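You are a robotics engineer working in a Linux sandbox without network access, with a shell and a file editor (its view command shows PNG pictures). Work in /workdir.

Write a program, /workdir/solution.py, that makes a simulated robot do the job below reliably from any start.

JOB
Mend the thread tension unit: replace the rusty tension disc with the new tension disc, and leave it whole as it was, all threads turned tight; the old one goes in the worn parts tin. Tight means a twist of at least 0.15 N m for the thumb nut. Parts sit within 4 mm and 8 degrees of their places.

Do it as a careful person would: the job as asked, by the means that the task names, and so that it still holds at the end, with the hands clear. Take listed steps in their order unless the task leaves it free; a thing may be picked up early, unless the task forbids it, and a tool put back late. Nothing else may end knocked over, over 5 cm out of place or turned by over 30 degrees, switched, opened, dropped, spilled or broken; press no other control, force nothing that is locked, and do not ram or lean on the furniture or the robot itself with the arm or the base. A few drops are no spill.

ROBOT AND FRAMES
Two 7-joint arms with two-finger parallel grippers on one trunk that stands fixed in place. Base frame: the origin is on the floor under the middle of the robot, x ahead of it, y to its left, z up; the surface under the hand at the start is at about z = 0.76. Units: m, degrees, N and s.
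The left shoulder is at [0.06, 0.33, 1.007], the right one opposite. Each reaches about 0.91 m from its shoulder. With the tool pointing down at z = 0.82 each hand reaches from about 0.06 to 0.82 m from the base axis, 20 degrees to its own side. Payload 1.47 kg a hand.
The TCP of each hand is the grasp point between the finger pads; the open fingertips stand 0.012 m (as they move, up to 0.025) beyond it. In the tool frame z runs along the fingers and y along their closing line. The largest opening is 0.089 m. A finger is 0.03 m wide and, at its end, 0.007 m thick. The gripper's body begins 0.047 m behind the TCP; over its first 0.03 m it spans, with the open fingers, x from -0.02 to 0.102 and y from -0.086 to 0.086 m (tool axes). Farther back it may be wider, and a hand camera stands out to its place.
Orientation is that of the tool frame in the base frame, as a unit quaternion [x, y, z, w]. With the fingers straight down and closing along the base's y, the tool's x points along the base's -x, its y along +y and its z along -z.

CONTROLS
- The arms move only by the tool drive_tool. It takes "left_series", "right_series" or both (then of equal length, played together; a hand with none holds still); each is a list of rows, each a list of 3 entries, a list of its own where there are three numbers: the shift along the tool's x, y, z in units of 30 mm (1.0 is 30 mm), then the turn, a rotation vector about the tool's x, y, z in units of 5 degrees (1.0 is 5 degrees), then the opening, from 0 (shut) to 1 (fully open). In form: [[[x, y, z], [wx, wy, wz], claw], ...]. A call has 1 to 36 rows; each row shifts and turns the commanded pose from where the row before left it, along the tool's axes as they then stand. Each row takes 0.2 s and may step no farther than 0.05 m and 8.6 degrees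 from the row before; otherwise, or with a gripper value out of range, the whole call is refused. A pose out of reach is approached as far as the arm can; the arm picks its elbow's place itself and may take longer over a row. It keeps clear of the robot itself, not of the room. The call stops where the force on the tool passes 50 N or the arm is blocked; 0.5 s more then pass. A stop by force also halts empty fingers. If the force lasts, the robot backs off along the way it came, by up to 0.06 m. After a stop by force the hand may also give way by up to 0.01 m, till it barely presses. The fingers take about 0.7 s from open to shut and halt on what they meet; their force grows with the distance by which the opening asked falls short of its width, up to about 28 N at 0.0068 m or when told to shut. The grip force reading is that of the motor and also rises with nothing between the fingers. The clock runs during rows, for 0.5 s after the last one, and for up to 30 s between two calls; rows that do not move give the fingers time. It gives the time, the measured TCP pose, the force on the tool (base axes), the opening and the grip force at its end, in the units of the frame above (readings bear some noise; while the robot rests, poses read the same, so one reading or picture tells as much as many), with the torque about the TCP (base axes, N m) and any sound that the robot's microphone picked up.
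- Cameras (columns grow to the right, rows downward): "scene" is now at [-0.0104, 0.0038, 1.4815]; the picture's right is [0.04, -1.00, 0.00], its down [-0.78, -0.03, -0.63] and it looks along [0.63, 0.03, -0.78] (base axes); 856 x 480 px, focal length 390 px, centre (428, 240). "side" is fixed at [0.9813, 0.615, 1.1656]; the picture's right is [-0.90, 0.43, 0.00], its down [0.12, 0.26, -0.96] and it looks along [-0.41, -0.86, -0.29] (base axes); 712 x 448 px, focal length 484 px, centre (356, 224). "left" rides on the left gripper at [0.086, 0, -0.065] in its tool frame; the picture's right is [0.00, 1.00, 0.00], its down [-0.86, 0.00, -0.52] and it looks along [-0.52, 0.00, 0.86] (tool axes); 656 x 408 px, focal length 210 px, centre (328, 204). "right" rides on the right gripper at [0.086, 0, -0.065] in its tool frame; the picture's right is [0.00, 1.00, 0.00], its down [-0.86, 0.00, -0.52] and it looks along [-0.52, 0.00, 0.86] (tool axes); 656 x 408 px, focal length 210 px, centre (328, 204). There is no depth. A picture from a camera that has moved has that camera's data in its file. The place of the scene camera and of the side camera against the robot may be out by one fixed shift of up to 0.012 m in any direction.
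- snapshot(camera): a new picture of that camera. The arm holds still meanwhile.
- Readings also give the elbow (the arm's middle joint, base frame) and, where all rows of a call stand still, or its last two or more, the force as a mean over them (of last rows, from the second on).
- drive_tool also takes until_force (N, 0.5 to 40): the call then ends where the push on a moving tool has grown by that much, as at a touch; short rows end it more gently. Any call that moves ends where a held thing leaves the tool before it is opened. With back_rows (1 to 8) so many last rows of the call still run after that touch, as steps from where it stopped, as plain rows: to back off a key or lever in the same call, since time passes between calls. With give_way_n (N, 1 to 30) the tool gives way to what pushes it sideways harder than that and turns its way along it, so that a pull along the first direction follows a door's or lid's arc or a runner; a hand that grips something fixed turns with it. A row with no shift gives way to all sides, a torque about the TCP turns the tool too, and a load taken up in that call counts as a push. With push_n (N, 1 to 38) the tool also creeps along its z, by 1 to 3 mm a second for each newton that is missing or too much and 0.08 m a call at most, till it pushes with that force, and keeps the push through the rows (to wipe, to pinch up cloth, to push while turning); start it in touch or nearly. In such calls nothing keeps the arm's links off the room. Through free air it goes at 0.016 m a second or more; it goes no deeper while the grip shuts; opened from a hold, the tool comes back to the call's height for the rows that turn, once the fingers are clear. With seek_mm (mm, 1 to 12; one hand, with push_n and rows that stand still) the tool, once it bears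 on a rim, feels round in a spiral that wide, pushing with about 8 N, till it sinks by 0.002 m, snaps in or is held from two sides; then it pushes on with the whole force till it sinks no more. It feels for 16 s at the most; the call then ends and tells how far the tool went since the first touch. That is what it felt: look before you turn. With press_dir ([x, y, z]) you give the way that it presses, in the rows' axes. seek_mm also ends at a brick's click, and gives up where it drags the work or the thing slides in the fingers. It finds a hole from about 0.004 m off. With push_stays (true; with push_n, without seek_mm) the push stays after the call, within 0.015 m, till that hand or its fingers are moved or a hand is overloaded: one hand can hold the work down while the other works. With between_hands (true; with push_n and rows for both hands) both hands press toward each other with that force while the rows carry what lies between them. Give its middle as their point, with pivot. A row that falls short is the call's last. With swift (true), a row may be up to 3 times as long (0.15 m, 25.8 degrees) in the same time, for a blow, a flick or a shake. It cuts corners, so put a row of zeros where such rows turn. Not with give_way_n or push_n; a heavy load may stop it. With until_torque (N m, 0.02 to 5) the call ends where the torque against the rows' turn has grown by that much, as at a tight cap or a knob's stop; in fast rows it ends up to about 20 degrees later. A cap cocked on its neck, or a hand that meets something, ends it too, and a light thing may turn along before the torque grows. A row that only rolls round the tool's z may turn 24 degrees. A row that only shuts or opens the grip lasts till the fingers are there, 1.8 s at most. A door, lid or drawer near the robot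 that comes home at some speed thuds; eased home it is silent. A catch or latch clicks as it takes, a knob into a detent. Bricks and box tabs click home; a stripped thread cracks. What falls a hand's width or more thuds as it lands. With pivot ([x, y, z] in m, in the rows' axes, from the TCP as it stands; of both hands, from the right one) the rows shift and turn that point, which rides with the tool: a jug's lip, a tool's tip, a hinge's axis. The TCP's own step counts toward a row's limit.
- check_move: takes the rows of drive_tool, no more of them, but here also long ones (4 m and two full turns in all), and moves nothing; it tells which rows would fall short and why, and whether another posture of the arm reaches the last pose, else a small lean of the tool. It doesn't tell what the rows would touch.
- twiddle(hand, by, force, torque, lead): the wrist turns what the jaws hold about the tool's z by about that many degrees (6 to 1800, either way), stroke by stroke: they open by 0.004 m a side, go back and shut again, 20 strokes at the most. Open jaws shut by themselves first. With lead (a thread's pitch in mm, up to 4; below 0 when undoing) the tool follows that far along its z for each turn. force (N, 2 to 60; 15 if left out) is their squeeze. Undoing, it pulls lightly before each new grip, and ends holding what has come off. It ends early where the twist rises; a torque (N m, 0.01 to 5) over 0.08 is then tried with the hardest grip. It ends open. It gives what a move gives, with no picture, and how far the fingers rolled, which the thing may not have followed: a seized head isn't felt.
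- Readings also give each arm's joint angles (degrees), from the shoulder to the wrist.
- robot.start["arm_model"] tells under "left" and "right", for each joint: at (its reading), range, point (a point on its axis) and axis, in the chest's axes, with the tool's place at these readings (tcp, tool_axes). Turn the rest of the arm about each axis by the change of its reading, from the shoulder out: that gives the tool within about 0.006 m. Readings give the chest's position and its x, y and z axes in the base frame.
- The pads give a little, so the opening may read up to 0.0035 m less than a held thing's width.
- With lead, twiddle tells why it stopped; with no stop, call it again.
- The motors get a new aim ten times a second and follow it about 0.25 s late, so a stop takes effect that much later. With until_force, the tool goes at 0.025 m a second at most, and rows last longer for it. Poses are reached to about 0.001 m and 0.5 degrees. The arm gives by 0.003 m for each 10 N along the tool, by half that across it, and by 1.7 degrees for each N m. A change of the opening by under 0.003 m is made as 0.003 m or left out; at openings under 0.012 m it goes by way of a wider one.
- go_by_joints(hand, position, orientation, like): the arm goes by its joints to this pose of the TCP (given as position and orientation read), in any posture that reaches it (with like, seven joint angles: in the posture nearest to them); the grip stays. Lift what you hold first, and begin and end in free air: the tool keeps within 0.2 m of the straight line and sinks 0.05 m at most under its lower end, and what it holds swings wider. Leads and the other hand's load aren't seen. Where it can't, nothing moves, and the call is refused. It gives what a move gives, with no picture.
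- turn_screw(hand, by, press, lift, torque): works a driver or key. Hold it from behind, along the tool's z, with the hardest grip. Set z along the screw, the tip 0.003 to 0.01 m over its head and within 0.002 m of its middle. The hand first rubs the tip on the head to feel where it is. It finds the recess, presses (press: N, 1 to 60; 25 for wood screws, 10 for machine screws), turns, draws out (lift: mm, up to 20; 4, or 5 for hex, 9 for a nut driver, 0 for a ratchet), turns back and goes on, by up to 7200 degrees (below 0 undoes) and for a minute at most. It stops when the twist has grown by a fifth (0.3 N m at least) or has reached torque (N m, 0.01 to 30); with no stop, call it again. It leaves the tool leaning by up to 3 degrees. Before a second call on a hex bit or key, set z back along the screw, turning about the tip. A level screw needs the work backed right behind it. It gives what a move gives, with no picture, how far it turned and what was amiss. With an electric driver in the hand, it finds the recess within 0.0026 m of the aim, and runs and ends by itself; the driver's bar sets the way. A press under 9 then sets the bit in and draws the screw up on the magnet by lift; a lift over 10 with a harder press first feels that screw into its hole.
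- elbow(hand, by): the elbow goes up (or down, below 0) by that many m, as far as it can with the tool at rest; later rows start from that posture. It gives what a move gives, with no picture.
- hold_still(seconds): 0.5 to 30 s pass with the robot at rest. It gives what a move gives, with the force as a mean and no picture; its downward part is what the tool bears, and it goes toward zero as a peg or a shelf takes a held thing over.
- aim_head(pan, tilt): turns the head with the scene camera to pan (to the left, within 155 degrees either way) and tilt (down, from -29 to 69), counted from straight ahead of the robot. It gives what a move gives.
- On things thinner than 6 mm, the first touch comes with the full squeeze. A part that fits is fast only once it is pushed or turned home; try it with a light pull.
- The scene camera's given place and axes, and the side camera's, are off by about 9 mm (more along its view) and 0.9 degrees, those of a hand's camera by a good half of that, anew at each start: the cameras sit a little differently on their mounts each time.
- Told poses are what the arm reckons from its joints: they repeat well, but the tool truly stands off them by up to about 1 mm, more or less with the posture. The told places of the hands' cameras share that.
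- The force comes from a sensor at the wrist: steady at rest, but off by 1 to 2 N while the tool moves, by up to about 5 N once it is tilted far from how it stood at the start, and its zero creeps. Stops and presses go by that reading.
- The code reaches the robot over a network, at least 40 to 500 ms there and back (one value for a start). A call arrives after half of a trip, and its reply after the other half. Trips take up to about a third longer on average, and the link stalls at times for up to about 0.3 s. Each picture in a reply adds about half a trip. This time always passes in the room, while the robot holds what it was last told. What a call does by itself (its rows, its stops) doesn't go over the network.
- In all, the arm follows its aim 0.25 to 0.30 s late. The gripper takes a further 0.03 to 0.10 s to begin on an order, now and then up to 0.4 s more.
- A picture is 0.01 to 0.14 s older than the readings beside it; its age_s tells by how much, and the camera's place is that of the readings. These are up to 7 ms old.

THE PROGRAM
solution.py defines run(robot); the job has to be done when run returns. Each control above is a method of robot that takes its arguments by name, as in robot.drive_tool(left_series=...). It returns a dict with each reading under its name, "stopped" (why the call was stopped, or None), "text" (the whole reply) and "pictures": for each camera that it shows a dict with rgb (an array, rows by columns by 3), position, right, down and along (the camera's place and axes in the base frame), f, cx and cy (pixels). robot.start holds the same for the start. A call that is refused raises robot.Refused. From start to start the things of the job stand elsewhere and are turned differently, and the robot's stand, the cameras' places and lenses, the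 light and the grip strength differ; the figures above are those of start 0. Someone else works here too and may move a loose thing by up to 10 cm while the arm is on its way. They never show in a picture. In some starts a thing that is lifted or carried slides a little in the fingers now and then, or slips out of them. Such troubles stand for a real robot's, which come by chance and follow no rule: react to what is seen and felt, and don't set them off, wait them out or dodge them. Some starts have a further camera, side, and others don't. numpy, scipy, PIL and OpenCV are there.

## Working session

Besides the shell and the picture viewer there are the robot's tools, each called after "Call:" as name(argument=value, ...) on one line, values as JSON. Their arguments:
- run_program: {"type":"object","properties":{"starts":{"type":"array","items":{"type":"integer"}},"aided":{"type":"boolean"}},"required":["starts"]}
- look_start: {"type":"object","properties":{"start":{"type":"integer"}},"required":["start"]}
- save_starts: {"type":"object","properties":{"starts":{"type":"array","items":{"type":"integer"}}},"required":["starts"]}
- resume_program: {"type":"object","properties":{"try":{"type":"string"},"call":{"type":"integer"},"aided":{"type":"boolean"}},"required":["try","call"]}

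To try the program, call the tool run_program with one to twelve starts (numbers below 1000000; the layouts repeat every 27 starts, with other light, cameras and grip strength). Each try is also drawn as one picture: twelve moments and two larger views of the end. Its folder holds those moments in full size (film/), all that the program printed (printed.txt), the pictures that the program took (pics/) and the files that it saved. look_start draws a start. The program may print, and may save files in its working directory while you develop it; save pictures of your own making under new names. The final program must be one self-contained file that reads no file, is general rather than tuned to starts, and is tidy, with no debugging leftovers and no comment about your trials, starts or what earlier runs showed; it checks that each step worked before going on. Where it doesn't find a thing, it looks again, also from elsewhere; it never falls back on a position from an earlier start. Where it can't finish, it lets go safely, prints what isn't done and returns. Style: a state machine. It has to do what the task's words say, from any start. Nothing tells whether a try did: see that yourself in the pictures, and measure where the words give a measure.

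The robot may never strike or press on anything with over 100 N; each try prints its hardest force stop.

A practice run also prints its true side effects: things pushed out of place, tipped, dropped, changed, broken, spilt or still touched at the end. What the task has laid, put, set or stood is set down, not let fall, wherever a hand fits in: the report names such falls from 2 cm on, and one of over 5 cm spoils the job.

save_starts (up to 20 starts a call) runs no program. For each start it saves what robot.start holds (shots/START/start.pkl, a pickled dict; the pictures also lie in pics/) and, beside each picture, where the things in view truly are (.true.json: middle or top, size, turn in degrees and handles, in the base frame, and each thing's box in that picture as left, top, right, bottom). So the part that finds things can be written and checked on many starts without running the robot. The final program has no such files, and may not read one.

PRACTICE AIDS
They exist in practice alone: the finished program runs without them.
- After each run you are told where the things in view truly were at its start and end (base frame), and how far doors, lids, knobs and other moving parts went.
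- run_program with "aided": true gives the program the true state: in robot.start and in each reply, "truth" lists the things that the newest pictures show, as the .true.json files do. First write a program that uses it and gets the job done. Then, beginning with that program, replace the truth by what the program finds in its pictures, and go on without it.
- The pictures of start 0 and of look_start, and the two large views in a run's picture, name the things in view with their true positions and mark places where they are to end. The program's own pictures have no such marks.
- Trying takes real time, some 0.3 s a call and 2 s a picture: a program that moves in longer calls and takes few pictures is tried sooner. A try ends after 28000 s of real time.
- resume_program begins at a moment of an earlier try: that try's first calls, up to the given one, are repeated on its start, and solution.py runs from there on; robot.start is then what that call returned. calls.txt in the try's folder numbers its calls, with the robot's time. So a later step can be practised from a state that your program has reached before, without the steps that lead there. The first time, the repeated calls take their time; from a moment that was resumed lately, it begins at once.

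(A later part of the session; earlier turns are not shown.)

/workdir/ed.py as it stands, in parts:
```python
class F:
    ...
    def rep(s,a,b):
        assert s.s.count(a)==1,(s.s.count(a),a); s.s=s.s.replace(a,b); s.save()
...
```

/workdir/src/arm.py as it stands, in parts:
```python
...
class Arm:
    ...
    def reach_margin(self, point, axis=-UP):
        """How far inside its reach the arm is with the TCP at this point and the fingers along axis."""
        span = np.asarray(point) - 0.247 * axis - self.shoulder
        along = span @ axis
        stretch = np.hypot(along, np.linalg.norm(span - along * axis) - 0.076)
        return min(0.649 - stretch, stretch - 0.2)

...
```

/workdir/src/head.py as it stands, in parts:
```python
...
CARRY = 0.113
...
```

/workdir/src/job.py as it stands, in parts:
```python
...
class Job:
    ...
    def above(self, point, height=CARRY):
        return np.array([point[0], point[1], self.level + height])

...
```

```bash
cd /workdir; sed -n 225,285p runs/029_start58/log.txt | cut -c1-330
```

```text
#188 377s drive<_dropping<lift<rise<lift_clear l [710.7, 78.7, 873.0] ln-0.2,0.2 yw42 j-111 F[0.3, 0.4, -0.1] Tz-0.01 w26.4/0  
#189 380s drive<_dropping<move<go<travel l [625.3, -9.2, 873.3] ln0.1,0.1 yw40 j-102 F[0.9, 0.2, -0.1] Tz0.00 w38.4/0  
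#190 snap 40 left look<pick<work 
   pick thumb nut [ 0.6257 -0.0093  0.7676] 0.799352742959386 0.48699293798943166
#191 382s drive<_dropping<move<go<grasp l [625.3, -8.8, 823.1] ln-0.0,0.1 yw40 j-101 F[0.5, -0.3, 0.2] Tz0.00 w38.4/0  
#192 384s drive<_dropping<feel_to<descend<grasp l [625.9, -9.4, 787.6] ln-0.0,0.1 yw40 j-100 F[0.3, 0.1, 0.3] Tz0.00 w38.4/0  
#193 386s drive<_dropping<set_opening<grasp<work l [626.0, -9.5, 788.0] ln-0.0,0.1 yw40 j-100 F[0.3, 0.3, 0.4] Tz0.00 w25.6/28  nut[625, -11, 768] y-48 t0
#194 388s drive<_dropping<lift<rise<lift_clear l [625.4, -9.7, 873.1] ln-0.0,0.1 yw40 j-102 F[0.2, 0.1, -0.2] Tz0.00 w25.6/28  nut[625, -11, 853] y-48 t0
#195 390s drive<_dropping<move<go<travel l [712.8, 80.7, 875.7] ln0.0,-0.4 yw40 j-114 F[0.1, -0.1, 0.2] Tz0.01 w25.6/28  nut[712, 79, 855] y-48 t0
   INJECT thumb nut 1
#196 391s drive<_dropping<move<go<travel l [713.0, 80.4, 875.5] ln0.2,-0.1 yw110 j-47 F[0.0, 0.3, 0.1] Tz-0.01 w28.4/0  nut[789, 81, 768] y-96 t2
#197 394s drive<_dropping<move<go<travel l [713.0, 80.7, 875.1] ln0.3,-0.0 yw109 j-48 F[0.1, 0.4, -0.1] Tz-0.01 w0.0/23  nut[789, 81, 767] y-96 t0
#198 395s rest<recover<work l [713.0, 80.7, 875.1] ln0.3,-0.0 yw109 j-48 F[0.0, 0.4, -0.2] Tz-0.01 w0.0/23  
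#199 397s drive<_dropping<set_opening<let_go<recover l [713.0, 80.7, 875.1] ln0.3,-0.0 yw109 j-48 F[0.3, 0.5, -0.2] Tz-0.01 w36.8/0  
#200 398s drive<_dropping<move<go<travel l [713.0, 80.7, 875.1] ln0.3,-0.0 yw109 j-48 F[0.1, 0.1, 0.0] Tz0.00 w36.8/0  
#201 snap 41 left look<hover_over_stud<probe<work 
   box tension block [0.7129 0.0797 0.7601 1.4755] 0.7234820228506137
#202 401s drive<_dropping<move<go<feel_top l [713.0, 79.7, 878.4] ln-0.3,-0.1 yw109 j-48 F[0.1, 0.0, -0.2] Tz-0.01 w10.8/0  
#203 402s drive<_dropping<set_opening<feel_top<probe l [713.0, 79.7, 878.4] ln-0.2,-0.1 yw109 j-48 F[0.1, 0.0, -0.1] Tz-0.01 w10.8/0  
#204 405s drive<_dropping<feel_to<feel_down<feel_top l [713.2, 79.6, 847.7] ln-0.2,-0.1 yw109 j-48 F[0.4, -0.1, 1.0] Tz0.00 w10.8/0 STOP 10 (left hand): force spr[712, 78, 812] y-81 t1
#205 407s drive<_dropping<feel_to<feel_down<feel_top l [713.4, 79.6, 847.7] ln-0.2,-0.1 yw109 j-48 F[0.6, 0.4, 0.7] Tz0.00 w10.8/0 STOP 2 (left hand): force spr[712, 78, 812] y-81 t0
#206 408s drive<_dropping<lift<feel_top<probe l [713.1, 80.0, 872.8] ln-0.2,-0.1 yw109 j-48 F[0.0, -0.2, -0.4] Tz-0.01 w10.8/0  
   rise thumb nut -0.015599999999999989
#207 411s drive<_dropping<move<go<travel l [711.1, 80.8, 949.6] ln0.1,-0.2 yw37 j-118 F[0.3, -0.1, -0.3] Tz0.00 w88.8/0  
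#208 snap 42 left look<views_from<search<work 
#209 414s drive<_dropping<move<go<travel l [710.6, 80.5, 949.7] ln0.1,0.1 yw148 j-9 F[0.2, 0.2, 0.4] Tz0.00 w88.8/0 left hand out of reach, approached as far as the arm can: row 6 (row 6: the arm is stretched; short by 0.005 m and 8.0 degrees) 
#210 416s rest<recover<work l [710.7, 80.5, 949.6] ln0.1,0.1 yw148 j-9 F[0.0, -0.1, 0.3] Tz0.00 w88.8/0  
#211 417s drive<_dropping<set_opening<let_go<recover l [710.7, 80.6, 949.6] ln0.1,0.1 yw148 j-9 F[0.0, 0.0, 0.1] Tz0.00 w88.8/0  
#212 419s drive<_dropping<move<go<travel l [713.3, 79.3, 875.9] ln0.1,0.1 yw148 j-8 F[0.4, 0.2, 0.2] Tz-0.01 w88.8/0  
#213 snap 43 left look<hover_over_stud<probe<work 
   box tension block [0.7134 0.0797 0.7601 1.4779] 0.7703679380720473
#214 423s drive<_dropping<move<go<feel_top l [713.1, 79.4, 878.2] ln-0.1,0.0 yw148 j-8 F[0.3, 0.2, 0.3] Tz0.00 w10.8/0  
#215 424s drive<_dropping<set_opening<feel_top<probe l [713.1, 79.5, 878.6] ln-0.1,0.0 yw148 j-8 F[0.2, 0.2, 0.2] Tz0.00 w10.8/0  
#216 427s drive<_dropping<feel_to<feel_down<feel_top l [713.5, 80.0, 847.8] ln-0.1,0.0 yw148 j-8 F[0.3, 0.3, 0.4] Tz0.00 w10.8/0 STOP 10 (left hand): force spr[711, 78, 812] y-81 t1
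#217 429s drive<_dropping<feel_to<feel_down<feel_top l [713.7, 79.8, 847.8] ln-0.1,0.0 yw148 j-8 F[0.2, 0.1, 0.5] Tz-0.01 w10.8/0 STOP 2 (left hand): force 
#218 430s drive<_dropping<lift<feel_top<probe l [713.1, 79.9, 873.3] ln0.0,0.0 yw148 j-8 F[0.7, 0.3, 0.1] Tz0.00 w10.8/0  spr[711, 78, 812] y-81 t0
   rise thumb nut -0.0155
#219 433s drive<_dropping<move<go<travel l [712.2, 80.7, 949.3] ln0.3,-0.1 yw35 j-126 F[-0.2, 0.1, -0.6] Tz0.01 w88.8/0  
#220 snap 44 left look<views_from<search<work 
#221 435s drive<_dropping<move<go<travel l [711.7, 80.6, 949.6] ln0.3,-0.1 yw35 j-126 F[0.1, 0.1, 0.2] Tz-0.01 w88.8/0 left hand out of reach, approached as far as the arm can: row 1 (row 1: the arm is stretched; short by 0.002 m and 24.0 degrees) 
#222 437s rest<recover<work l [711.7, 80.7, 949.6] ln0.3,-0.1 yw35 j-126 F[0.1, 0.2, 0.4] Tz0.00 w88.8/0  
#223 438s drive<_dropping<set_opening<let_go<recover l [711.7, 80.6, 949.6] ln0.3,-0.1 yw35 j-126 F[0.2, 0.0, 0.2] Tz0.00 w88.8/0  
#224 440s drive<_dropping<move<go<travel l [712.5, 80.5, 874.8] ln-0.2,-0.1 yw35 j-126 F[0.3, -0.2, -0.2] Tz0.00 w88.8/0  
#225 snap 45 left look<hover_over_stud<probe<work 
   box tension block [0.7131 0.0798 0.7601 1.4818] 0.8943754078831789
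#226 442s drive<_dropping<move<go<feel_top l [712.6, 80.2, 878.4] ln-0.1,-0.0 yw35 j-126 F[0.1, 0.0, -0.1] Tz0.00 w11.6/0  
#227 444s drive<_dropping<set_opening<feel_top<probe l [712.6, 80.2, 878.4] ln-0.1,-0.0 yw35 j-126 F[0.2, 0.2, 0.0] Tz0.00 w11.6/0  
#228 446s drive<_dropping<feel_to<feel_down<feel_top l [712.3, 80.1, 848.0] ln-0.1,-0.0 yw35 j-126 F[0.1, 0.1, 0.6] Tz0.00 w11.2/0 STOP 10 (left hand): force spr[712, 78, 812] y-81 t0
#229 448s drive<_dropping<feel_to<feel_down<feel_top l [712.7, 79.9, 848.0] ln-0.1,-0.0 yw35 j-126 F[0.4, 0.0, 0.2] Tz0.00 w11.6/0 STOP 2 (left hand): force spr[712, 78, 812] y-81 t1
#230 449s drive<_dropping<lift<feel_top<probe l [712.1, 80.1, 873.0] ln0.0,-0.1 yw35 j-126 F[0.1, 0.1, 0.1] Tz-0.01 w11.6/0  spr[712, 78, 812] y-81 t0
   rise thumb nut -0.015300000000000022
#231 451s drive<_dropping<move<go<travel l [712.3, 81.0, 949.8] ln0.3,-0.1 yw41 j-119 F[0.3, 0.2, -0.1] Tz0.00 w88.4/0  
#232 snap 46 left look<views_from<search<work 
#233 454s drive<_dropping<move<go<travel l [710.4, 81.4, 948.3] ln-0.1,0.0 yw160 j-1 F[0.1, 0.2, 0.0] Tz0.00 w88.4/0  
#234 snap 47 left look<views_from<search<work 
#235 456s drive<_dropping<move<go<travel l [710.3, 80.7, 949.5] ln0.0,0.0 yw160 j-1 F[0.5, 0.1, 0.0] Tz0.01 w88.4/0 left hand out of reach, approached as far as the arm can: row 1 (row 1: the arm is stretched; short by 0.002 m and 23.0 degrees) 
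#236 458s rest<recover<work l [710.3, 80.7, 949.5] ln0.0,0.0 yw160 j-1 F[0.1, 0.3, 0.1] Tz0.01 w88.4/0  
#237 459s drive<_dropping<set_opening<let_go<recover l [710.3, 80.7, 949.5] ln0.0,0.0 yw160 j-1 F[0.4, 0.3, 0.0] Tz0.00 w88.4/0  
#238 461s drive<_dropping<move<go<travel l [713.4, 79.5, 874.8] ln-0.2,0.0 yw160 j-3 F[0.1, -0.1, -0.1] Tz0.00 w88.4/0  
#239 snap 48 left look<hover_over_stud<probe<work 
   box tension block [0.7133 0.0802 0.7601 1.4802] 0.8233659714043413
```

```bash
cd /workdir; cat ed.py build.sh src/drop_test.py; python3 - <<'E'
from ed import F
j=F('job')
j.rep('''        """Three pictures of what is round a spot, from all sides."""
''','''        """Three pictures of what is round a spot, from all sides and from this height, if in reach."""
        while height > CARRY and self.arm.reach_margin(self.above(spot, height)) < 0.014:
            height = max(height - 0.01, CARRY)
''')
E
grep -n "def views_from" -A 12 src/job.py; tail -n 12 runs/029_start68/log.txt | cut -c1-250; ls runs/029_start68
```

```text
class F:
    def __init__(s,n): s.p='/workdir/src/%s.py'%n; s.s=open(s.p).read()
    def rep(s,a,b):
        assert s.s.count(a)==1,(s.s.count(a),a); s.s=s.s.replace(a,b); s.save()
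    def all(s,a,b):
        assert a in s.s,a; s.s=s.s.replace(a,b); s.save()
    def fn(s,name,b):
        "replace method/function name by text b"
        import re
        m=re.search(r'^( *)def %s\('%name,s.s,re.M); assert m,name
        ind=m.group(1); e=re.compile(r'^ {0,%d}[^ \n]'%len(ind),re.M).search(s.s,s.s.index('\n',m.end())+1)
        end=e.start() if e else len(s.s); old=s.s[m.start():end]; tail=old[len(old.rstrip('\n')):]
        s.s=s.s[:m.start()]+(b.strip('\n')+tail if b.strip() else '')+s.s[end:]; s.save()
    def save(s): open(s.p,'w').write(s.s)
#!/bin/bash
# dev build: ./build.sh dev [extra files]; final: ./build.sh
cd /workdir
if [ "$1" = dev ]; then shift; cat src/head.py src/vision.py src/arm.py src/job.py "$@" src/dev.py > solution.py
else cat src/head.py src/vision.py src/arm.py src/job.py | grep -v '^ *log(' > solution.py; fi
python3 -c "compile(open('solution.py').read(),'s','exec')"; python3 -m pyflakes solution.py 2>/dev/null; wc -l solution.py

MOST_STEPS=130
DROP_P=0.13
_drive=Arm.drive
_rng=None
def _dropping(self,rows,**o):
    global _rng
    if _rng is None: _rng=np.random.default_rng(int(abs(sum(self.robot.start['right_position']))*1e4)+DROP_SEED)
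    shift=np.linalg.norm(np.sum([r[0] for r in rows],axis=0))*0.03 if rows else 0
    turn=abs(np.sum([r[1][2] for r in rows]))*5 if rows else 0
    held=self.reading('gripper_force')>10 and 0.012<self.width<0.043 and self.opening<0.01
    name=[p for p in (NEW,CUP,SPRING,NUT) if abs(p.diameter-self.width)<0.003]
    if held and name and 'push_n' not in o and (shift>0.02 or turn>30 and self.pos[2]>0.868) and len(rows)<=36 and _rng.random()<DROP_P*DROP_W.get(name[0].name,1):
        k=_rng.integers(len(rows)); claw=(self.width+0.003)/OPEN
        rows=[[r[0],r[1],claw if i>=k else r[2]] for i,r in enumerate((rows+[self.row()]*2)[:k+2])]
        log('   INJECT',name[0].name,k)
        _drive(self,rows,**o); _drive(self,[self.row()]*4)
        return 'the held thing left the tool'
    return _drive(self,rows,**o)
Arm.drive=_dropping
DROP_SEED=3
DROP_W={'spring':1.5,'new disc':0.8}
519:    def views_from(self, spot, height):
520-        """Three pictures of what is round a spot, from all sides and from this height, if in reach."""
521-        while height > CARRY and self.arm.reach_margin(self.above(spot, height)) < 0.014:
522-            height = max(height - 0.01, CARRY)
523-        foot = corners(self.boxes[BLOCK], BLOCK.length / 2, BLOCK.width / 2)
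524-        views = []
525-        for wrist in np.array([120, 0, -120]) * (1 if self.arm.wrist > 0 else -1):
526-            self.travel(self.above(spot, height), self.arm.yaw_for(spot, wrist))
527-            views.append(self.look())
528-            views[-1].expect_edges(np.vstack([foot, foot + BLOCK.floor * UP, self.stud + STUD_TOP * UP]))
529-        return views
530-
531-    def examine(self, views, station, ruled_out):
#331 714s drive<_dropping<set_opening<let_go<tighten r [630.0, -172.3, 851.7] ln0.1,-0.0 yw158 j39 F[0.3, -0.4, -0.4] Tz0.01 w50.0/0  
#332 715s drive<_dropping<lift<rise<lift_clear r [629.9, -172.6, 873.3] ln0.2,-0.0 yw158 j38 F[0.3, 0.1, -0.3] Tz0.01 w50.0/0  
#333 716s drive<_dropping<move<go<travel r [629.8, -172.1, 875.3] ln0.1,-0.0 yw158 j39 F[0.3, 0.1, 0.0] Tz0.01 w50.0/0  
#334 snap 67 right look<hover_over_stud<inspect<work 
   box tension block [ 0.6297 -0.1725  0.7599  0.7363] 0.8194685267605357
#335 718s drive<_dropping<move<go<feel_top r [629.6, -172.7, 878.4] ln0.1,-0.0 yw158 j38 F[0.6, 0.0, 0.0] Tz0.01 w11.2/0  
#336 719s drive<_dropping<set_opening<feel_top<inspect r [629.6, -172.6, 878.2] ln0.1,-0.0 yw158 j38 F[0.7, -0.2, -0.2] Tz0.01 w11.2/0  
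#337 721s drive<_dropping<feel_to<feel_down<feel_top r [629.7, -172.5, 863.3] ln0.1,-0.1 yw158 j39 F[0.3, -0.1, 0.6] Tz0.01 w10.8/0 STOP 6 (right hand): force 
#338 723s drive<_dropping<feel_to<feel_down<feel_top r [629.7, -172.5, 863.3] ln0.1,-0.1 yw158 j39 F[0.3, 0.1, 0.4] Tz0.01 w10.8/0 STOP 2 (right hand): force 
#339 724s drive<_dropping<lift<feel_top<inspect r [629.6, -172.2, 872.1] ln0.1,-0.0 yw158 j38 F[0.5, -0.3, -0.3] Tz0.01 w11.2/0  
#340 725s drive<_dropping<lift<withdraw<inspect r [629.7, -172.2, 872.1] ln0.1,-0.0 yw158 j38 F[0.3, -0.4, -0.3] Tz0.00 w11.2/0  
#341 727s drive<_dropping<move<withdraw<inspect r [517.1, -204.1, 1010.3] ln0.0,0.0 yw158 j37 F[0.4, -0.2, 0.2] Tz0.01 w11.2/0  
calls.txt
film
film.png
log.txt
pics
printed.txt
shots.pkl
solution.py
```

```bash
cd /workdir; cat src/vision.py
```

```text
# ---------------------------------------------------------------- vision

SECTORS = np.array([np.cos(np.arange(6) * np.pi / 3), np.sin(np.arange(6) * np.pi / 3)])


def unit(vectors):
    return vectors / np.maximum(np.linalg.norm(vectors, axis=-1, keepdims=True), 1e-12)


def spacing(first, second):
    """The distance between points as seen from above."""
    return np.linalg.norm(np.asarray(first)[..., :2] - np.asarray(second)[..., :2], axis=-1)


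def ramp(value, low, high):
    return np.clip((value - low) / (high - low), 0, 1)


def told_axes(picture):
    return np.array([picture[axis] for axis in ('right', 'down', 'along')])


class View:
    """A picture prepared for measuring; mount is the camera's shift and turn off its told place."""

    def __init__(self, picture, mount=np.zeros(6), fingertips=None):
        self.picture = picture
        self.remount(mount)
        rgb = cv2.GaussianBlur(picture['rgb'].astype(np.float32), (0, 0), 0.7) + 6
        rows, columns = rgb.shape[:2]
        middle = rgb[rows // 4:-rows // 3, columns // 3:-columns // 3].reshape(-1, 3)
        brightness = middle.sum(axis=1)
        rgb /= np.median(middle[brightness >= np.median(brightness)], axis=0)
        channels = cv2.transform(np.sqrt(rgb), np.array([[1, 1, 1], [5, -5, 0], [0, 5, -5]]) / 3)
        self.slope = [cv2.Sobel(channels, -1, *order, scale=0.25) for order in ((1, 0), (0, 1))]
        self.tone = np.log(rgb)
        self.shade = self.tone.mean(axis=2)
        smooth = cv2.GaussianBlur(self.shade, (0, 0), 0.7)
        self.relief = np.hypot(*np.gradient(smooth))
        self.calm = ramp(self.relief, 0.04, 0.02).astype(np.float32)
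        self.clear = np.pad(np.ones((rows - 4, columns - 4), np.float32), 2)
        if fingertips is not None:
            for tip in self.project(fingertips):
                top = max(int(tip[:, 1].min()) - 4, 0)
                if tip[:, 0].mean() < self.project(fingertips)[..., 0].mean():
                    self.clear[top:, :max(int(tip[:, 0].max()) + 4, 0)] = 0
                else:
                    self.clear[top:, max(int(tip[:, 0].min()) - 3, 0):] = 0
        self._colours = {}

    def remount(self, mount):
        told = told_axes(self.picture)
        self.eye = self.picture['position'] + mount[:3] @ told
        self.axes = Rotation.from_rotvec(mount[3:]).apply(np.eye(3)) @ told

    def project(self, points):
        local = (points - self.eye) @ self.axes.T
        centre = np.array([self.picture['cx'], self.picture['cy']]) - 0.5
        return centre + self.picture['f'] * local[..., :2] / np.maximum(local[..., 2:], 1e-3)

    @staticmethod
    def sample(image, pixels):
        flat = np.resize(pixels.astype(np.float32), (pixels.size // 2000 + 1, 1000, 2))
        values = cv2.remap(image, flat, None, cv2.INTER_LINEAR).reshape(-1, *image.shape[2:])
        return values[:pixels.size // 2].reshape(pixels.shape[:-1] + image.shape[2:])

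    def expect_edges(self, points):
        """Edges within the hull of these points belong to a known thing, and count little as clutter."""
        known = np.zeros(self.calm.shape, np.float32)
        cv2.fillConvexPoly(known, cv2.convexHull(self.project(points).round().astype(np.int32)), 0.8)
        self.calm = np.maximum(self.calm, cv2.dilate(known, np.ones((9, 9))))

    def colour(self, name):
        """How much each pixel looks like this material, from 0 to 1."""
        if name not in self._colours:
            red, green, red_spread, green_spread = HUES[name]
            hue = -np.diff(self.tone, axis=2)
            match = np.exp(-0.25 * (((hue[..., 0] - red) / red_spread) ** 2
                                    + ((hue[..., 1] - green) / green_spread) ** 2) ** 2)
            if name == 'steel':
                match *= np.maximum(ramp(cv2.GaussianBlur(self.relief, (0, 0), 1.5), 0.012, 0.025),
                                    ramp(np.abs(self.shade), 0.25, 0.45))
            elif name == 'coil':
                grain = np.abs(cv2.Laplacian(cv2.GaussianBlur(self.shade, (0, 0), 0.7), -1))
                match *= ramp(cv2.GaussianBlur(grain, (0, 0), 1.5), 0.012, 0.025)
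            elif name == 'red':
                match *= ramp(hue[..., 0], 0.15, 0.3)
            elif name == 'table':
                match *= self.calm * ramp(self.shade, -0.7, -0.5)
            elif name in ('black', 'blue'):
                match *= ramp(self.shade, -0.3, -0.5)
            self._colours[name] = (match * self.clear).astype(np.float32)
        return self._colours[name]

    def trace(self, points, tangents):
        """Pixels and normals of a line in space."""
        pixels = self.project(points)
        along = unit(self.project(points + 1e-4 * tangents) - pixels)
        return pixels, along[..., ::-1] * [1, -1]

    def contrast(self, pixels, directions):
        across, down = (self.sample(slope, pixels) for slope in self.slope)
        step = across * directions[..., :1] + down * directions[..., 1:]
        return np.linalg.norm(step, axis=-1)

    def share(self, values, pixels):
        """The mean of the values at those pixels that the fingers leave in sight."""
        seen = self.sample(self.clear, pixels)
        return (values * seen).sum(axis=-1) / np.maximum(seen.sum(axis=-1), 0.45 * seen.shape[-1])

    def support(self, points, tangents, inside):
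        """How much of an outline round this inner point lies on sharp edges, and the pixels outside it."""
        pixels, normals = self.trace(points, tangents)
        normals *= np.sign(np.sum((pixels - self.project(inside)[..., None, :]) * normals, -1, keepdims=True))
        across = self.contrast(pixels, normals)
        rivals = np.maximum(self.contrast(pixels, normals[..., ::-1] * [1, -1]),
                            self.contrast(pixels + 3 * normals, normals))
        edge = ramp(across - rivals, 0.004, 0.022)[..., None]
        facing = np.maximum(normals @ SECTORS, 0) ** 4 * self.sample(self.clear, pixels)[..., None]
        sectors = ((edge * facing).sum(axis=-2) + 0.3) / (facing.sum(axis=-2) + 0.6)
        return np.exp(np.log(sectors).mean(axis=-1)), pixels + 6 * normals

    def edges(self, points, tangents, reach):
        """The strongest edge within so many pixels of each outline point, with its weight."""
        pixels, normals = self.trace(points, tangents)
        steps = np.linspace(-reach, reach, 25)
        probes = pixels[:, None] + steps[:, None] * normals[:, None]
        profile = self.contrast(probes, normals[:, None])
        best = np.argmax(profile * np.exp(-0.5 * (steps / reach) ** 2), axis=1)
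        index = np.arange(len(pixels))
        near = np.exp(-0.5 * (steps - steps[best, None]) ** 2)
        peak = near * np.maximum(profile - 0.7 * profile[index, best, None], 0) + 1e-9 * near
        offset = peak @ steps / peak.sum(axis=1)
        weight = ramp(profile[index, best], 0.006, 0.03) * (np.abs(best - 12) < 12)
        weight *= self.sample(self.clear, probes).min(axis=1)
        return pixels + offset[:, None] * normals, normals, weight


def part_outline(part, centres, axis, eye):
    """Points and tangents on the silhouette of a round part, as seen from the eye."""
    centres = np.asarray(centres)[..., None, :]
    rise = (eye - centres) @ axis
    toward = eye - centres - rise[..., None] * axis
    slant = np.linalg.norm(toward, axis=-1) / np.maximum(np.abs(rise), 1e-6)
    toward = unit(toward)
    aside = np.cross(axis, toward)
    angle = np.linspace(0, 2 * np.pi, 36, endpoint=False) + np.pi / 36
    sides = int((part.rim[1] - part.rim[0]) / 0.0025)
    level = np.concatenate([-np.sign(np.cos(angle)), np.tile(np.linspace(-1, 1, sides + 2)[1:-1], 2)])
    level = np.sign(rise) * level
    angle = np.concatenate([angle, np.repeat([np.pi / 2, -np.pi / 2], sides)])
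    ahead, across = part.diameter / 2 * np.cos(angle), part.diameter / 2 * np.sin(angle)
    height = (sum(part.rim) + level * (part.rim[1] - part.rim[0])) / 2
    if part.hub:
        depth = np.sqrt(np.maximum(part.hub ** 2 / 4 - across ** 2, 0))
        stands_out = (level == -1) & (depth > 0) & (depth + part.rim[0] * slant > np.abs(ahead))
        ahead, height = np.where(stands_out, np.sign(ahead) * depth, ahead), height * ~stands_out
    ahead, across = ahead[..., None], across[:, None]
    points = centres + ahead * toward + across * aside + (height[..., None] - part.height / 2) * axis
    tangents = unit(ahead * aside - across * toward)
    tangents[..., 36:, :] = axis
    return points, tangents


def box_outline(box, pose, eye):
    """Points and tangents on the silhouette of a box at (x, y, z of its foot, yaw in radians)."""
    first = np.array([np.cos(pose[3]), np.sin(pose[3]), 0])
    second = np.cross(UP, first)
    share = np.linspace(-0.4, 0.4, 14)[:, None]
    points, tangents = [], []
    for out, depth, along, span in ((first, box.length, second, box.width),
                                    (second, box.width, first, box.length)):
        for side in (out, -out):
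            middle = pose[:3] + depth / 2 * side
            points.append(middle + share * span * along + box.rim[int((eye - middle) @ side < 0)] * UP)
            tangents.append(np.tile(along, (len(share), 1)))
    return np.concatenate(points), np.concatenate(tangents)


def corners(pose, half_length, half_width):
    """The four corners of a level rectangle round a pose."""
    local = list(product((-half_length, half_length), (-half_width, half_width), [0]))
    return pose[:3] + Rotation.from_rotvec(pose[3] * UP).apply(local)


def box_gap(box, pose, points):
    """How far points lie outside the box as seen from above; below 0 inside it."""
    local = np.abs((points - pose[:3]) @ Rotation.from_rotvec(pose[3] * UP).as_matrix())
    return np.maximum(local[..., 0] - box.length / 2, local[..., 1] - box.width / 2)


def fit_outlines(outlines, start, spread, reaches=(4, 2.5, 1.5, 1.5)):
    """Adjusts values, known to about spread, till outlines(values) lie on the pictures' edges.

    outlines gives a list of (view, points, tangents).
    """
    start, spread = np.asarray(start, float), np.asarray(spread, float)
    change = np.zeros(len(start))
    for reach in reaches:
        found = [view.edges(points, tangents, reach)
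                 for view, points, tangents in outlines(start + change * spread)]

        def errors(trial):
            misses = [weight * np.sum((view.project(points) - pixels) * normals, axis=1)
                      for (view, points, _), (pixels, normals, weight)
                      in zip(outlines(start + trial * spread), found)]
            return np.concatenate(misses + [0.5 * trial])

        change = least_squares(errors, change, loss='soft_l1', f_scale=0.15 * reach, max_nfev=8).x
    return start + change * spread


def part_score(view, part, centres, axis=UP):
    """How well the picture shows the part at each of these places, from 0 to 1."""
    points, tangents = part_outline(part, centres, axis, view.eye)
    support, outer = view.support(points, tangents, centres)
    spokes = points[..., ::2, :] - np.asarray(centres)[..., None, :]
    inner = view.project(np.concatenate([points[..., ::2, :] - share * spokes for share in (0.25, 0.6)], -2))
    colour = view.share(view.sample(view.colour(part.colour), inner), inner)
    calm = view.share(view.sample(view.calm, outer), outer)
    lighter = np.percentile(view.sample(view.shade, inner), 70, -1) - np.median(view.sample(view.shade, outer), -1)
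    dark = ramp(lighter, -0.3, -0.6)
    tone = {'black': dark, 'steel': 1 - dark, 'coil': 1 - dark}.get(part.colour, 1)
    return np.sqrt(support * colour) * (0.4 + 0.6 * calm) * (0.5 + 0.5 * tone)


def part_candidates(view, part, around, radius, axis=UP):
    """Places of the part's middle on the level of around, best first, with their scores."""
    step = max(0.0012, np.linalg.norm(around - view.eye) / view.picture['f'])
    grid = level_grid(around, radius, step).reshape(-1, 3)
    size = int(0.7 * part.diameter / step) | 1
    grid = grid[view.sample(cv2.blur(view.colour(part.colour), (size, size)), view.project(grid)) > 0.35]
    scores = np.concatenate([[]] + [part_score(view, part, grid[first:first + 4000], axis)
                                    for first in range(0, len(grid), 4000)])
    found = []
    while len(grid) and len(found) < 4:
        found.append((scores.max(), grid[scores.argmax()]))
        apart = np.linalg.norm(grid - found[-1][1], axis=1) > part.diameter / 2
        grid, scores = grid[apart], scores[apart]
    return found


def level_grid(around, radius, step):
    ticks = np.arange(-int(radius / step), int(radius / step) + 1) * step
    return around + np.stack(np.meshgrid(ticks, ticks, [0.0], indexing='ij'), -1)[:, :, 0]


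def box_score(view, box, pose):
    """How well the picture shows the box at this pose; a hollow one is dark along its walls."""
    points, tangents = box_outline(box, pose, view.eye)
    centre = pose[:3] + box.rim[1] * UP
    inner = view.project(centre + 0.75 * (points - centre) * [1, 1, 0])
    colour = view.share(view.sample(view.colour(box.colour), inner), inner)
    walls = view.project(pose[:3] + 0.6 * box.rim[1] * UP + 0.95 * (points - centre) * [1, 1, 0])
    dark = ramp(np.percentile(view.sample(view.shade, walls), 25), -0.55, -0.9) if box.hollow else 1
    return np.sqrt(view.support(points, tangents, centre)[0] * colour) * dark


def fit_box(view, box, pose, reaches):
    return fit_outlines(lambda trial: [(view, *box_outline(box, trial, view.eye))],
                        pose, [0.005, 0.005, 1e-6, 0.1], reaches)


def settle_box(view, box, pose):
    """The pose close to this one whose outline lies on the sharpest edges, and not on lettering."""
    def sharpness(trial):
        pixels, normals = view.trace(*box_outline(box, trial, view.eye))
        return view.share(view.contrast(pixels, normals), pixels)

    starts = [pose] + [pose + [*shift, 0, 0] for shift in 0.003 * SECTORS.T]
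    return max((fit_box(view, box, start, (2.5, 1.5, 1.5)) for start in starts), key=sharpness)


def find_box(view, box, around, radius):
    """The best pose of a box standing on the level of around, and its score."""
    step = 0.003
    grid = level_grid(around, radius + 0.05, step)
    colour = view.sample(view.colour(box.colour), view.project(grid + box.rim[1] * UP))
    patch = level_grid(0, 0.075, step)
    matches = []
    for yaw in np.radians(np.arange(0, 180, 10)):
        outside = box_gap(box, np.array([0, 0, 0, yaw]), patch)
        inner, band = outside < 0, (outside > 0.004) & (outside < 0.016)
        matches.append(cv2.filter2D(colour, -1, inner / inner.sum() - band / band.sum()))
    match = np.max(matches, axis=0) * (np.linalg.norm(grid - around, axis=-1) < radius)
    best = (None, 0.0)
    for _ in range(4):
        peak = np.unravel_index(match.argmax(), match.shape)
        if match[peak] < 0.25:
            break
        yaw = np.radians(10 * np.argmax([each[peak] for each in matches]))
        pixels = 0.008 * view.picture['f'] / np.linalg.norm(grid[peak] - view.eye)
        for turn in (0, np.pi / 2):
            pose = fit_box(view, box, np.append(grid[peak], yaw + turn), np.geomspace(max(pixels, 2), 1.5, 4))
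            pose = settle_box(view, box, pose)
            best = max(best, (pose, box_score(view, box, pose)), key=lambda each: each[1])
        match[np.linalg.norm(grid - grid[peak], axis=-1) < 0.06] = 0
    return best


def fit_part(view, part, centre):
    """The place of an upright part close to centre, on the same level, and its score."""
    centre = fit_outlines(lambda trial: [(view, *part_outline(part, trial, UP, view.eye))],
                          centre, [0.003, 0.003, 1e-6], (3, 2, 1.5))
    return centre, part_score(view, part, centre)


def end_evidence(view, part, centre, axis):
    """From -1 to 1: whether the end that faces the camera looks like the other end, or as it should."""
    if not part.ends:
        return 0.0
    sight = unit(view.eye - centre)
    slant = sight @ axis
    facing, toward = np.sign(slant) * axis, unit(sight - slant * axis)
    spokes = Rotation.from_rotvec(np.outer(np.linspace(-50, 50, 7), facing), degrees=True).apply(toward)
    sharpness = []
    for radius, height in part.ends:
        arc = centre + (height - part.height / 2) * facing + radius * spokes
        pixels, normals = view.trace(arc, np.cross(facing, spokes))
        edge = view.contrast(pixels, normals) - view.contrast(pixels, normals[..., ::-1] * [1, -1])
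        sharpness.append(max(view.share(edge, pixels), 0))
    top, underside = sharpness
    return np.sign(slant) * ramp(abs(slant), 0.2, 0.5) * (top - underside) / (top + underside + 0.02)


def joint_score(views, part, centres, axis):
    """How well three pictures show the part; the worst counts least, as it may be hidden there."""
    return [0.2, 0.4, 0.4] @ np.sort([part_score(view, part, centres, axis) for view in views], axis=0)


def rest_height(part, axis):
    """How high the middle of a part is over what it rests on."""
    return part.diameter / 2 * np.hypot(*axis[:2]) + part.height / 2 * abs(axis[2])


def locate_part(views, part, floor, step):
    """The score, middle and axis of a part that stands, lies or leans on one of the floor's points.

    The axes that are tried lie step degrees apart; a leaning part has to show it clearly.
    """
    size = int(0.5 * part.diameter * views[0].picture['f'] / (views[0].eye[2] - TABLE)) | 1
    colours = [cv2.blur(view.colour(part.colour), (size, size)) for view in views]
    axes = [Rotation.from_euler('yz', angles, degrees=True).apply(UP).round(9)
            for angles in [(0, 0), *product(range(90, 15, -step), range(0, 360, step))]]
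    best = (0.0, None, None)
    for axis in axes if len(floor) else []:
        centres = floor + rest_height(part, axis) * UP
        match = np.median([view.sample(colour, view.project(centres))
                           for view, colour in zip(views, colours)], axis=0)
        centres = centres[match > max(0.35, np.sort(match)[-2000:][0] - 1e-6)]
        if len(centres):
            scores = joint_score(views, part, centres, axis) * (0.92 if 0 < axis[2] < 1 else 1)
            best = max(best, (scores.max(), centres[scores.argmax()], axis), key=lambda each: each[0])
    return best


def calibrate(views, poses, level):
    """The block's pose and the camera's mount, from views of the whole unit from all round."""
    poses = np.array(poses)
    agreement = np.cos(2 * (poses[:, 3, None] - poses[:, 3]))
    typical = agreement.sum(axis=1).argmax()
    trusted = agreement[typical] > 0.9
    told = np.array([told_axes(view.picture) for view in views])[trusted]
    across = np.cross(UP, told[:, 0])
    system = np.concatenate([np.column_stack([np.eye(2), -right[:2], -ahead[:2]])
                             for right, ahead in zip(told[:, 0], across)])
    x, y, right, ahead = np.linalg.lstsq(system, poses[trusted, :2].ravel(), rcond=None)[0]
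    shift = told[0] @ (right * told[0, 0] + ahead * across[0])

    def outlines(values):
        lines = []
        for view in views:
            view.remount(values[4:])
            nut = values[:3] + (NUT.seat + NUT.height / 2) * UP
            lines += [(view, *box_outline(BLOCK, values[:4], view.eye)),
                      (view, *part_outline(NUT, nut, UP, view.eye))]
        return lines

    values = fit_outlines(outlines, [x, y, level, poses[typical, 3], *shift, 0, 0, 0],
                          [0.005, 0.005, 1e-6, 0.1, 0.005, 0.005, 0.008, 0.01, 0.01, 0.01],
                          (10, 7, 5, 3, 2, 1.5, 1.5))
    outlines(values)
    return values[:4], values[4:]


class TableMap:
    """The table as the head camera sees it: how far each point is from any thing (room), from the
    table's edge (margin) and from things so big that they may be tall (berth)."""

    STEP = 0.003

    def __init__(self, view, around):
        self.grid = level_grid(around, 0.5, self.STEP)
        pixels = view.project(self.grid)
        plain = ndimage.binary_opening(view.sample(view.colour('table'), pixels) > 0.5, iterations=2)
        labels = ndimage.label(plain)[0]
        close = np.linalg.norm(self.grid - around, axis=-1) < 0.1
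        free = labels == np.bincount(labels[close & plain], minlength=1).argmax()
        self.room = self.distances(np.pad(free, 1))[1:-1, 1:-1]
        top = np.zeros(free.shape, np.uint8)
        cv2.fillConvexPoly(top, cv2.convexHull(cv2.findNonZero(free.astype(np.uint8))), 1)
        self.margin = self.distances(np.pad(top, 1))[1:-1, 1:-1]
        core = (self.distances(~free) > 0.065) & (np.cumsum(free, axis=0) > 0.05 / self.STEP)
        self.berth = self.distances(~core) - 0.065

    def distances(self, mask):
        return ndimage.distance_transform_edt(mask) * self.STEP

    def at(self, layer, points):
        cells = (np.asarray(points)[..., :2] - self.grid[0, 0, :2]) / self.STEP
        return View.sample(layer.astype(np.float32), cells[..., ::-1])

    def block_off(self, point, radius):
        self.room = np.minimum(self.room, np.maximum(spacing(self.grid, point) - radius, 0))
```

```bash
cd /workdir; grep -n "spr\[" runs/029_start68/log.txt | tail -n 3 | cut -c1-260; cat runs/029_start68/printed.txt | tail -n 8 | cut -c1-200; ./build.sh dev src/drop_test.py
```

```text
333:#283 snap 63 right look<hover_over_stud<fit<work spr[629, -171, 853] y-150 t0
336:#284 568s drive<_dropping<move<go<fit r [629.0, -171.6, 872.0] ln-0.1,0.0 yw-41 j-108 F[-0.1, -0.3, 0.1] Tz0.03 w13.6/13  spr[629, -171, 850] y-150 t0
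337:#285 571s drive<_dropping<feel_to<feel_down<thread_on r [629.4, -171.4, 834.6] ln-0.1,0.0 yw-41 j-107 F[0.4, 0.0, 0.4] Tz0.02 w13.6/13 STOP 11 (right hand): force spr[629, -171, 812] y-150 t0
TAKE_OFF: the spring is not in the fingers
TAKE_OFF: the spring is not in the fingers
PUT_ASIDE: the spring is not in the fingers
DISCARD: the rusty disc is not in the fingers
GRASP: the new disc is not in the fingers
PUT_ASIDE: the new disc is not in the fingers
GRASP: the new disc is not in the fingers
The tension unit is mended.
1578 solution.py
```

View /workdir/runs/029_start68/film.png

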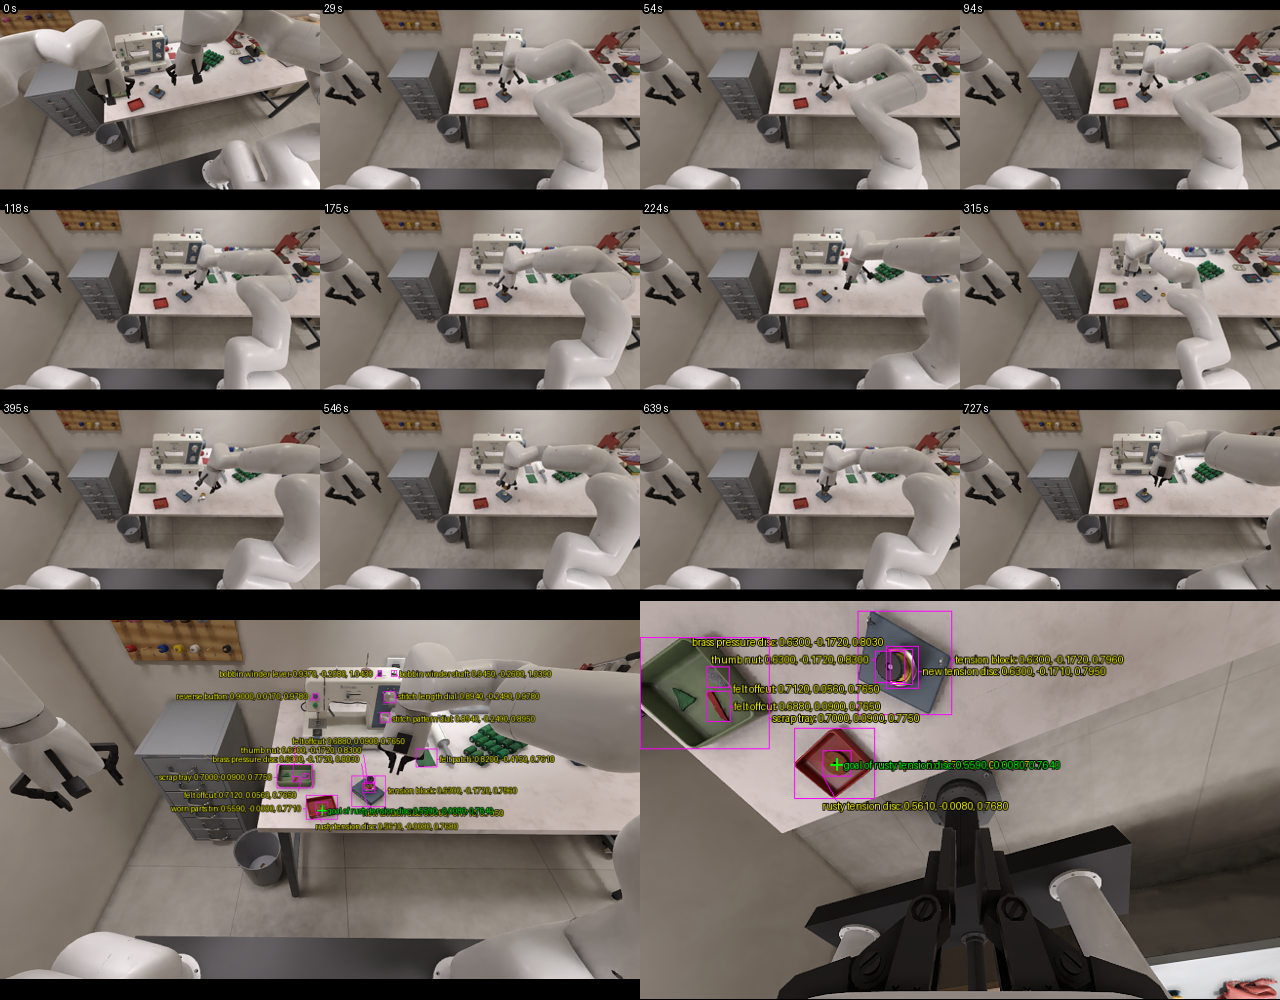

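Call:
run_program(starts=[58,85], aided=true)

```text
start 58: the program ran to its end; ended at 667 s after 287 calls; force stops 0; side effects: none; picture: runs/030_start58/film.png
truly, at the start (base frame, m): tension block middle [0.71, 0.08, 0.796], turned -96.0 degrees; new tension disc middle [0.593, 0.071, 0.764], turned -24.0 degrees; brass pressure disc middle [0.71, 0.08, 0.803], turned -96.0 degrees; tension spring middle [0.71, 0.08, 0.812], turned -96.0 degrees; thumb nut middle [0.71, 0.08, 0.83], turned -96.0 degrees; rusty tension disc middle [0.71, 0.08, 0.795], turned -96.0 degrees; worn parts tin top [0.552, 0.184, 0.764], turned -96.0 degrees; worn parts tin middle [0.552, 0.184, 0.771], turned -96.0 degrees; felt offcut middle [0.688, 0.24, 0.765], turned -20.0 degrees; scrap tray middle [0.7, 0.24, 0.775], turned -90.0 degrees; felt offcut middle [0.715, 0.274, 0.765], turned -90.0 degrees; felt offcut middle [0.712, 0.206, 0.765], turned 50.0 degrees
truly, at the end (base frame, m): tension block middle [0.71, 0.08, 0.796], turned -96.0 degrees; new tension disc middle [0.593, 0.071, 0.764], turned -24.0 degrees; brass pressure disc middle [0.711, 0.08, 0.803], turned -96.0 degrees; tension spring middle [0.834, -0.013, 0.767], turned 93.0 degrees; thumb nut middle [0.63, -0.004, 0.767], turned -18.0 degrees; rusty tension disc middle [0.711, 0.08, 0.795], turned -96.0 degrees; worn parts tin top [0.552, 0.184, 0.764], turned -96.0 degrees; worn parts tin middle [0.552, 0.184, 0.771], turned -96.0 degrees; felt offcut middle [0.712, 0.206, 0.765], turned 50.0 degrees; felt offcut middle [0.688, 0.24, 0.765], turned -20.0 degrees; scrap tray middle [0.7, 0.24, 0.775], turned -90.0 degrees; speed slider middle [0.895, 0.05, 0.983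], slid to 0.0 (shut 0.0, open 0.04); felt offcut middle [0.715, 0.274, 0.765], turned -90.0 degrees; bobbin cover middle [0.873, 0.16, 0.829], slid to 0.0 (shut 0.0, open 0.034); stitch length dial middle [0.894, -0.099, 0.978], turned to -20.0 degrees (shut -60.0, open 60.0); accessory drawer middle [0.892, 0.04, 0.788], slid to 0.0 (shut 0.0, open 0.065)
truly, parts that move: reverse button slides from 0 (shut) to 3 (open) mm: -0 at the start, -0 to -0 on the way, -0 at the end; start stop button slides from 0 (shut) to 3 (open) mm: -0 at the start, -0 to -0 on the way, -0 at the end; bobbin cover slides from 0 (shut) to 34 (open) mm: 0 at the start, 0 to 0 on the way, 0 at the end; speed slider slides from 0 (shut) to 40 (open) mm: 0 at the start, 0 to 0 on the way, 0 at the end; accessory drawer slides from 0 (shut) to 65 (open) mm: 0 at the start, 0 to 0 on the way, 0 at the end; presser foot lever turns from 0 (shut) to 55 (open) degrees: -0 at the start, -0 to -0 on the way, -0 at the end; power switch slides from 0 (shut) to 22 (open) mm: 0 at the start, 0 to 0 on the way, 0 at the end; stitch pattern dial turns from -60 (shut) to 60 (open) degrees: -60 at the start, -60 to -60 on the way, -60 at the end
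PUT_ASIDE: the thumb nut is not in the fingers
PUT_ASIDE: the spring is not in the fingers
GRASP: the hand did not get to its place (out of reach)
GRASP: the hand did not get to its place (out of reach)
GRASP: the hand did not get to its place (out of reach)
Stopped: the spring is nowhere to be seen. Not done: put the rusty disc in the tin, fit the new disc, fit the pressure disc, fit the spring, fit the thumb nut, tighten the thumb nut.

start 85: the program ran to its end; ended at 838 s after 510 calls; force stops 0; side effects: none; picture: runs/030_start85/film.png
truly, at the start (base frame, m): tension block middle [0.71, 0.08, 0.796], turned -96.0 degrees; new tension disc middle [0.593, 0.071, 0.764], turned -24.0 degrees; brass pressure disc middle [0.71, 0.08, 0.803], turned -96.0 degrees; tension spring middle [0.71, 0.08, 0.812], turned -96.0 degrees; thumb nut middle [0.71, 0.08, 0.83], turned -96.0 degrees; rusty tension disc middle [0.71, 0.08, 0.795], turned -96.0 degrees; worn parts tin top [0.552, 0.184, 0.764], turned -96.0 degrees; worn parts tin middle [0.552, 0.184, 0.771], turned -96.0 degrees; felt offcut middle [0.688, 0.24, 0.765], turned -20.0 degrees; scrap tray middle [0.7, 0.24, 0.775], turned -90.0 degrees
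truly, at the end (base frame, m): tension block middle [0.71, 0.08, 0.796], turned -96.0 degrees; new tension disc middle [0.711, 0.08, 0.795], turned 177.0 degrees; brass pressure disc middle [0.711, 0.08, 0.803], turned -36.0 degrees; tension spring middle [0.711, 0.08, 0.812], turned -77.0 degrees; thumb nut middle [0.71, 0.08, 0.83], turned 10.0 degrees; rusty tension disc middle [0.554, 0.182, 0.768], turned -125.0 degrees; worn parts tin top [0.552, 0.184, 0.764], turned -96.0 degrees; worn parts tin middle [0.552, 0.184, 0.771], turned -96.0 degrees; felt offcut middle [0.712, 0.206, 0.765], turned 50.0 degrees; felt offcut middle [0.688, 0.24, 0.765], turned -20.0 degrees; scrap tray middle [0.7, 0.24, 0.775], turned -90.0 degrees; reverse button middle [0.9, 0.167, 0.978], slid to -0.0 (shut 0.0, open 0.003); speed slider middle [0.895, 0.05, 0.983], slid to 0.0 (shut 0.0, open 0.04); felt offcut middle [0.715, 0.274, 0.765], turned -90.0 degrees; start stop button middle [0.9, 0.167, 0.942], slid to -0.0 (shut 0.0, open 0.003); bobbin cover middle [0.873, 0.16, 0.829], slid to 0.0 (shut 0.0, open 0.034)
truly, parts that move: reverse button slides from 0 (shut) to 3 (open) mm: -0 at the start, -0 to -0 on the way, -0 at the end; start stop button slides from 0 (shut) to 3 (open) mm: -0 at the start, -0 to -0 on the way, -0 at the end; bobbin cover slides from 0 (shut) to 34 (open) mm: 0 at the start, 0 to 0 on the way, 0 at the end; speed slider slides from 0 (shut) to 40 (open) mm: 0 at the start, 0 to 0 on the way, 0 at the end; presser foot lever turns from 0 (shut) to 55 (open) degrees: -0 at the start, -0 to -0 on the way, -0 at the end; accessory drawer slides from 0 (shut) to 65 (open) mm: 0 at the start, 0 to 0 on the way, 0 at the end; power switch slides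 from 0 (shut) to 22 (open) mm: 0 at the start, 0 to 0 on the way, 0 at the end; stitch pattern dial turns from -60 (shut) to 60 (open) degrees: -60 at the start, -60 to -60 on the way, -60 at the end
TAKE_OFF: the pressure disc is not in the fingers
TAKE_OFF: the pressure disc is not in the fingers
FIT: the new disc is not in the fingers
TAKE_OFF: the new disc is not in the fingers
PUT_ASIDE: the new disc is not in the fingers
PUT_ASIDE: the pressure disc is not in the fingers
FIT: the pressure disc is not in the fingers
GRASP: something is in the way of the fingers
GRASP: the pressure disc is not in the fingers
GRASP: the pressure disc is not in the fingers
GRASP: the pressure disc is not in the fingers
GRASP: the spring is not in the fingers
The tension unit is mended.
```

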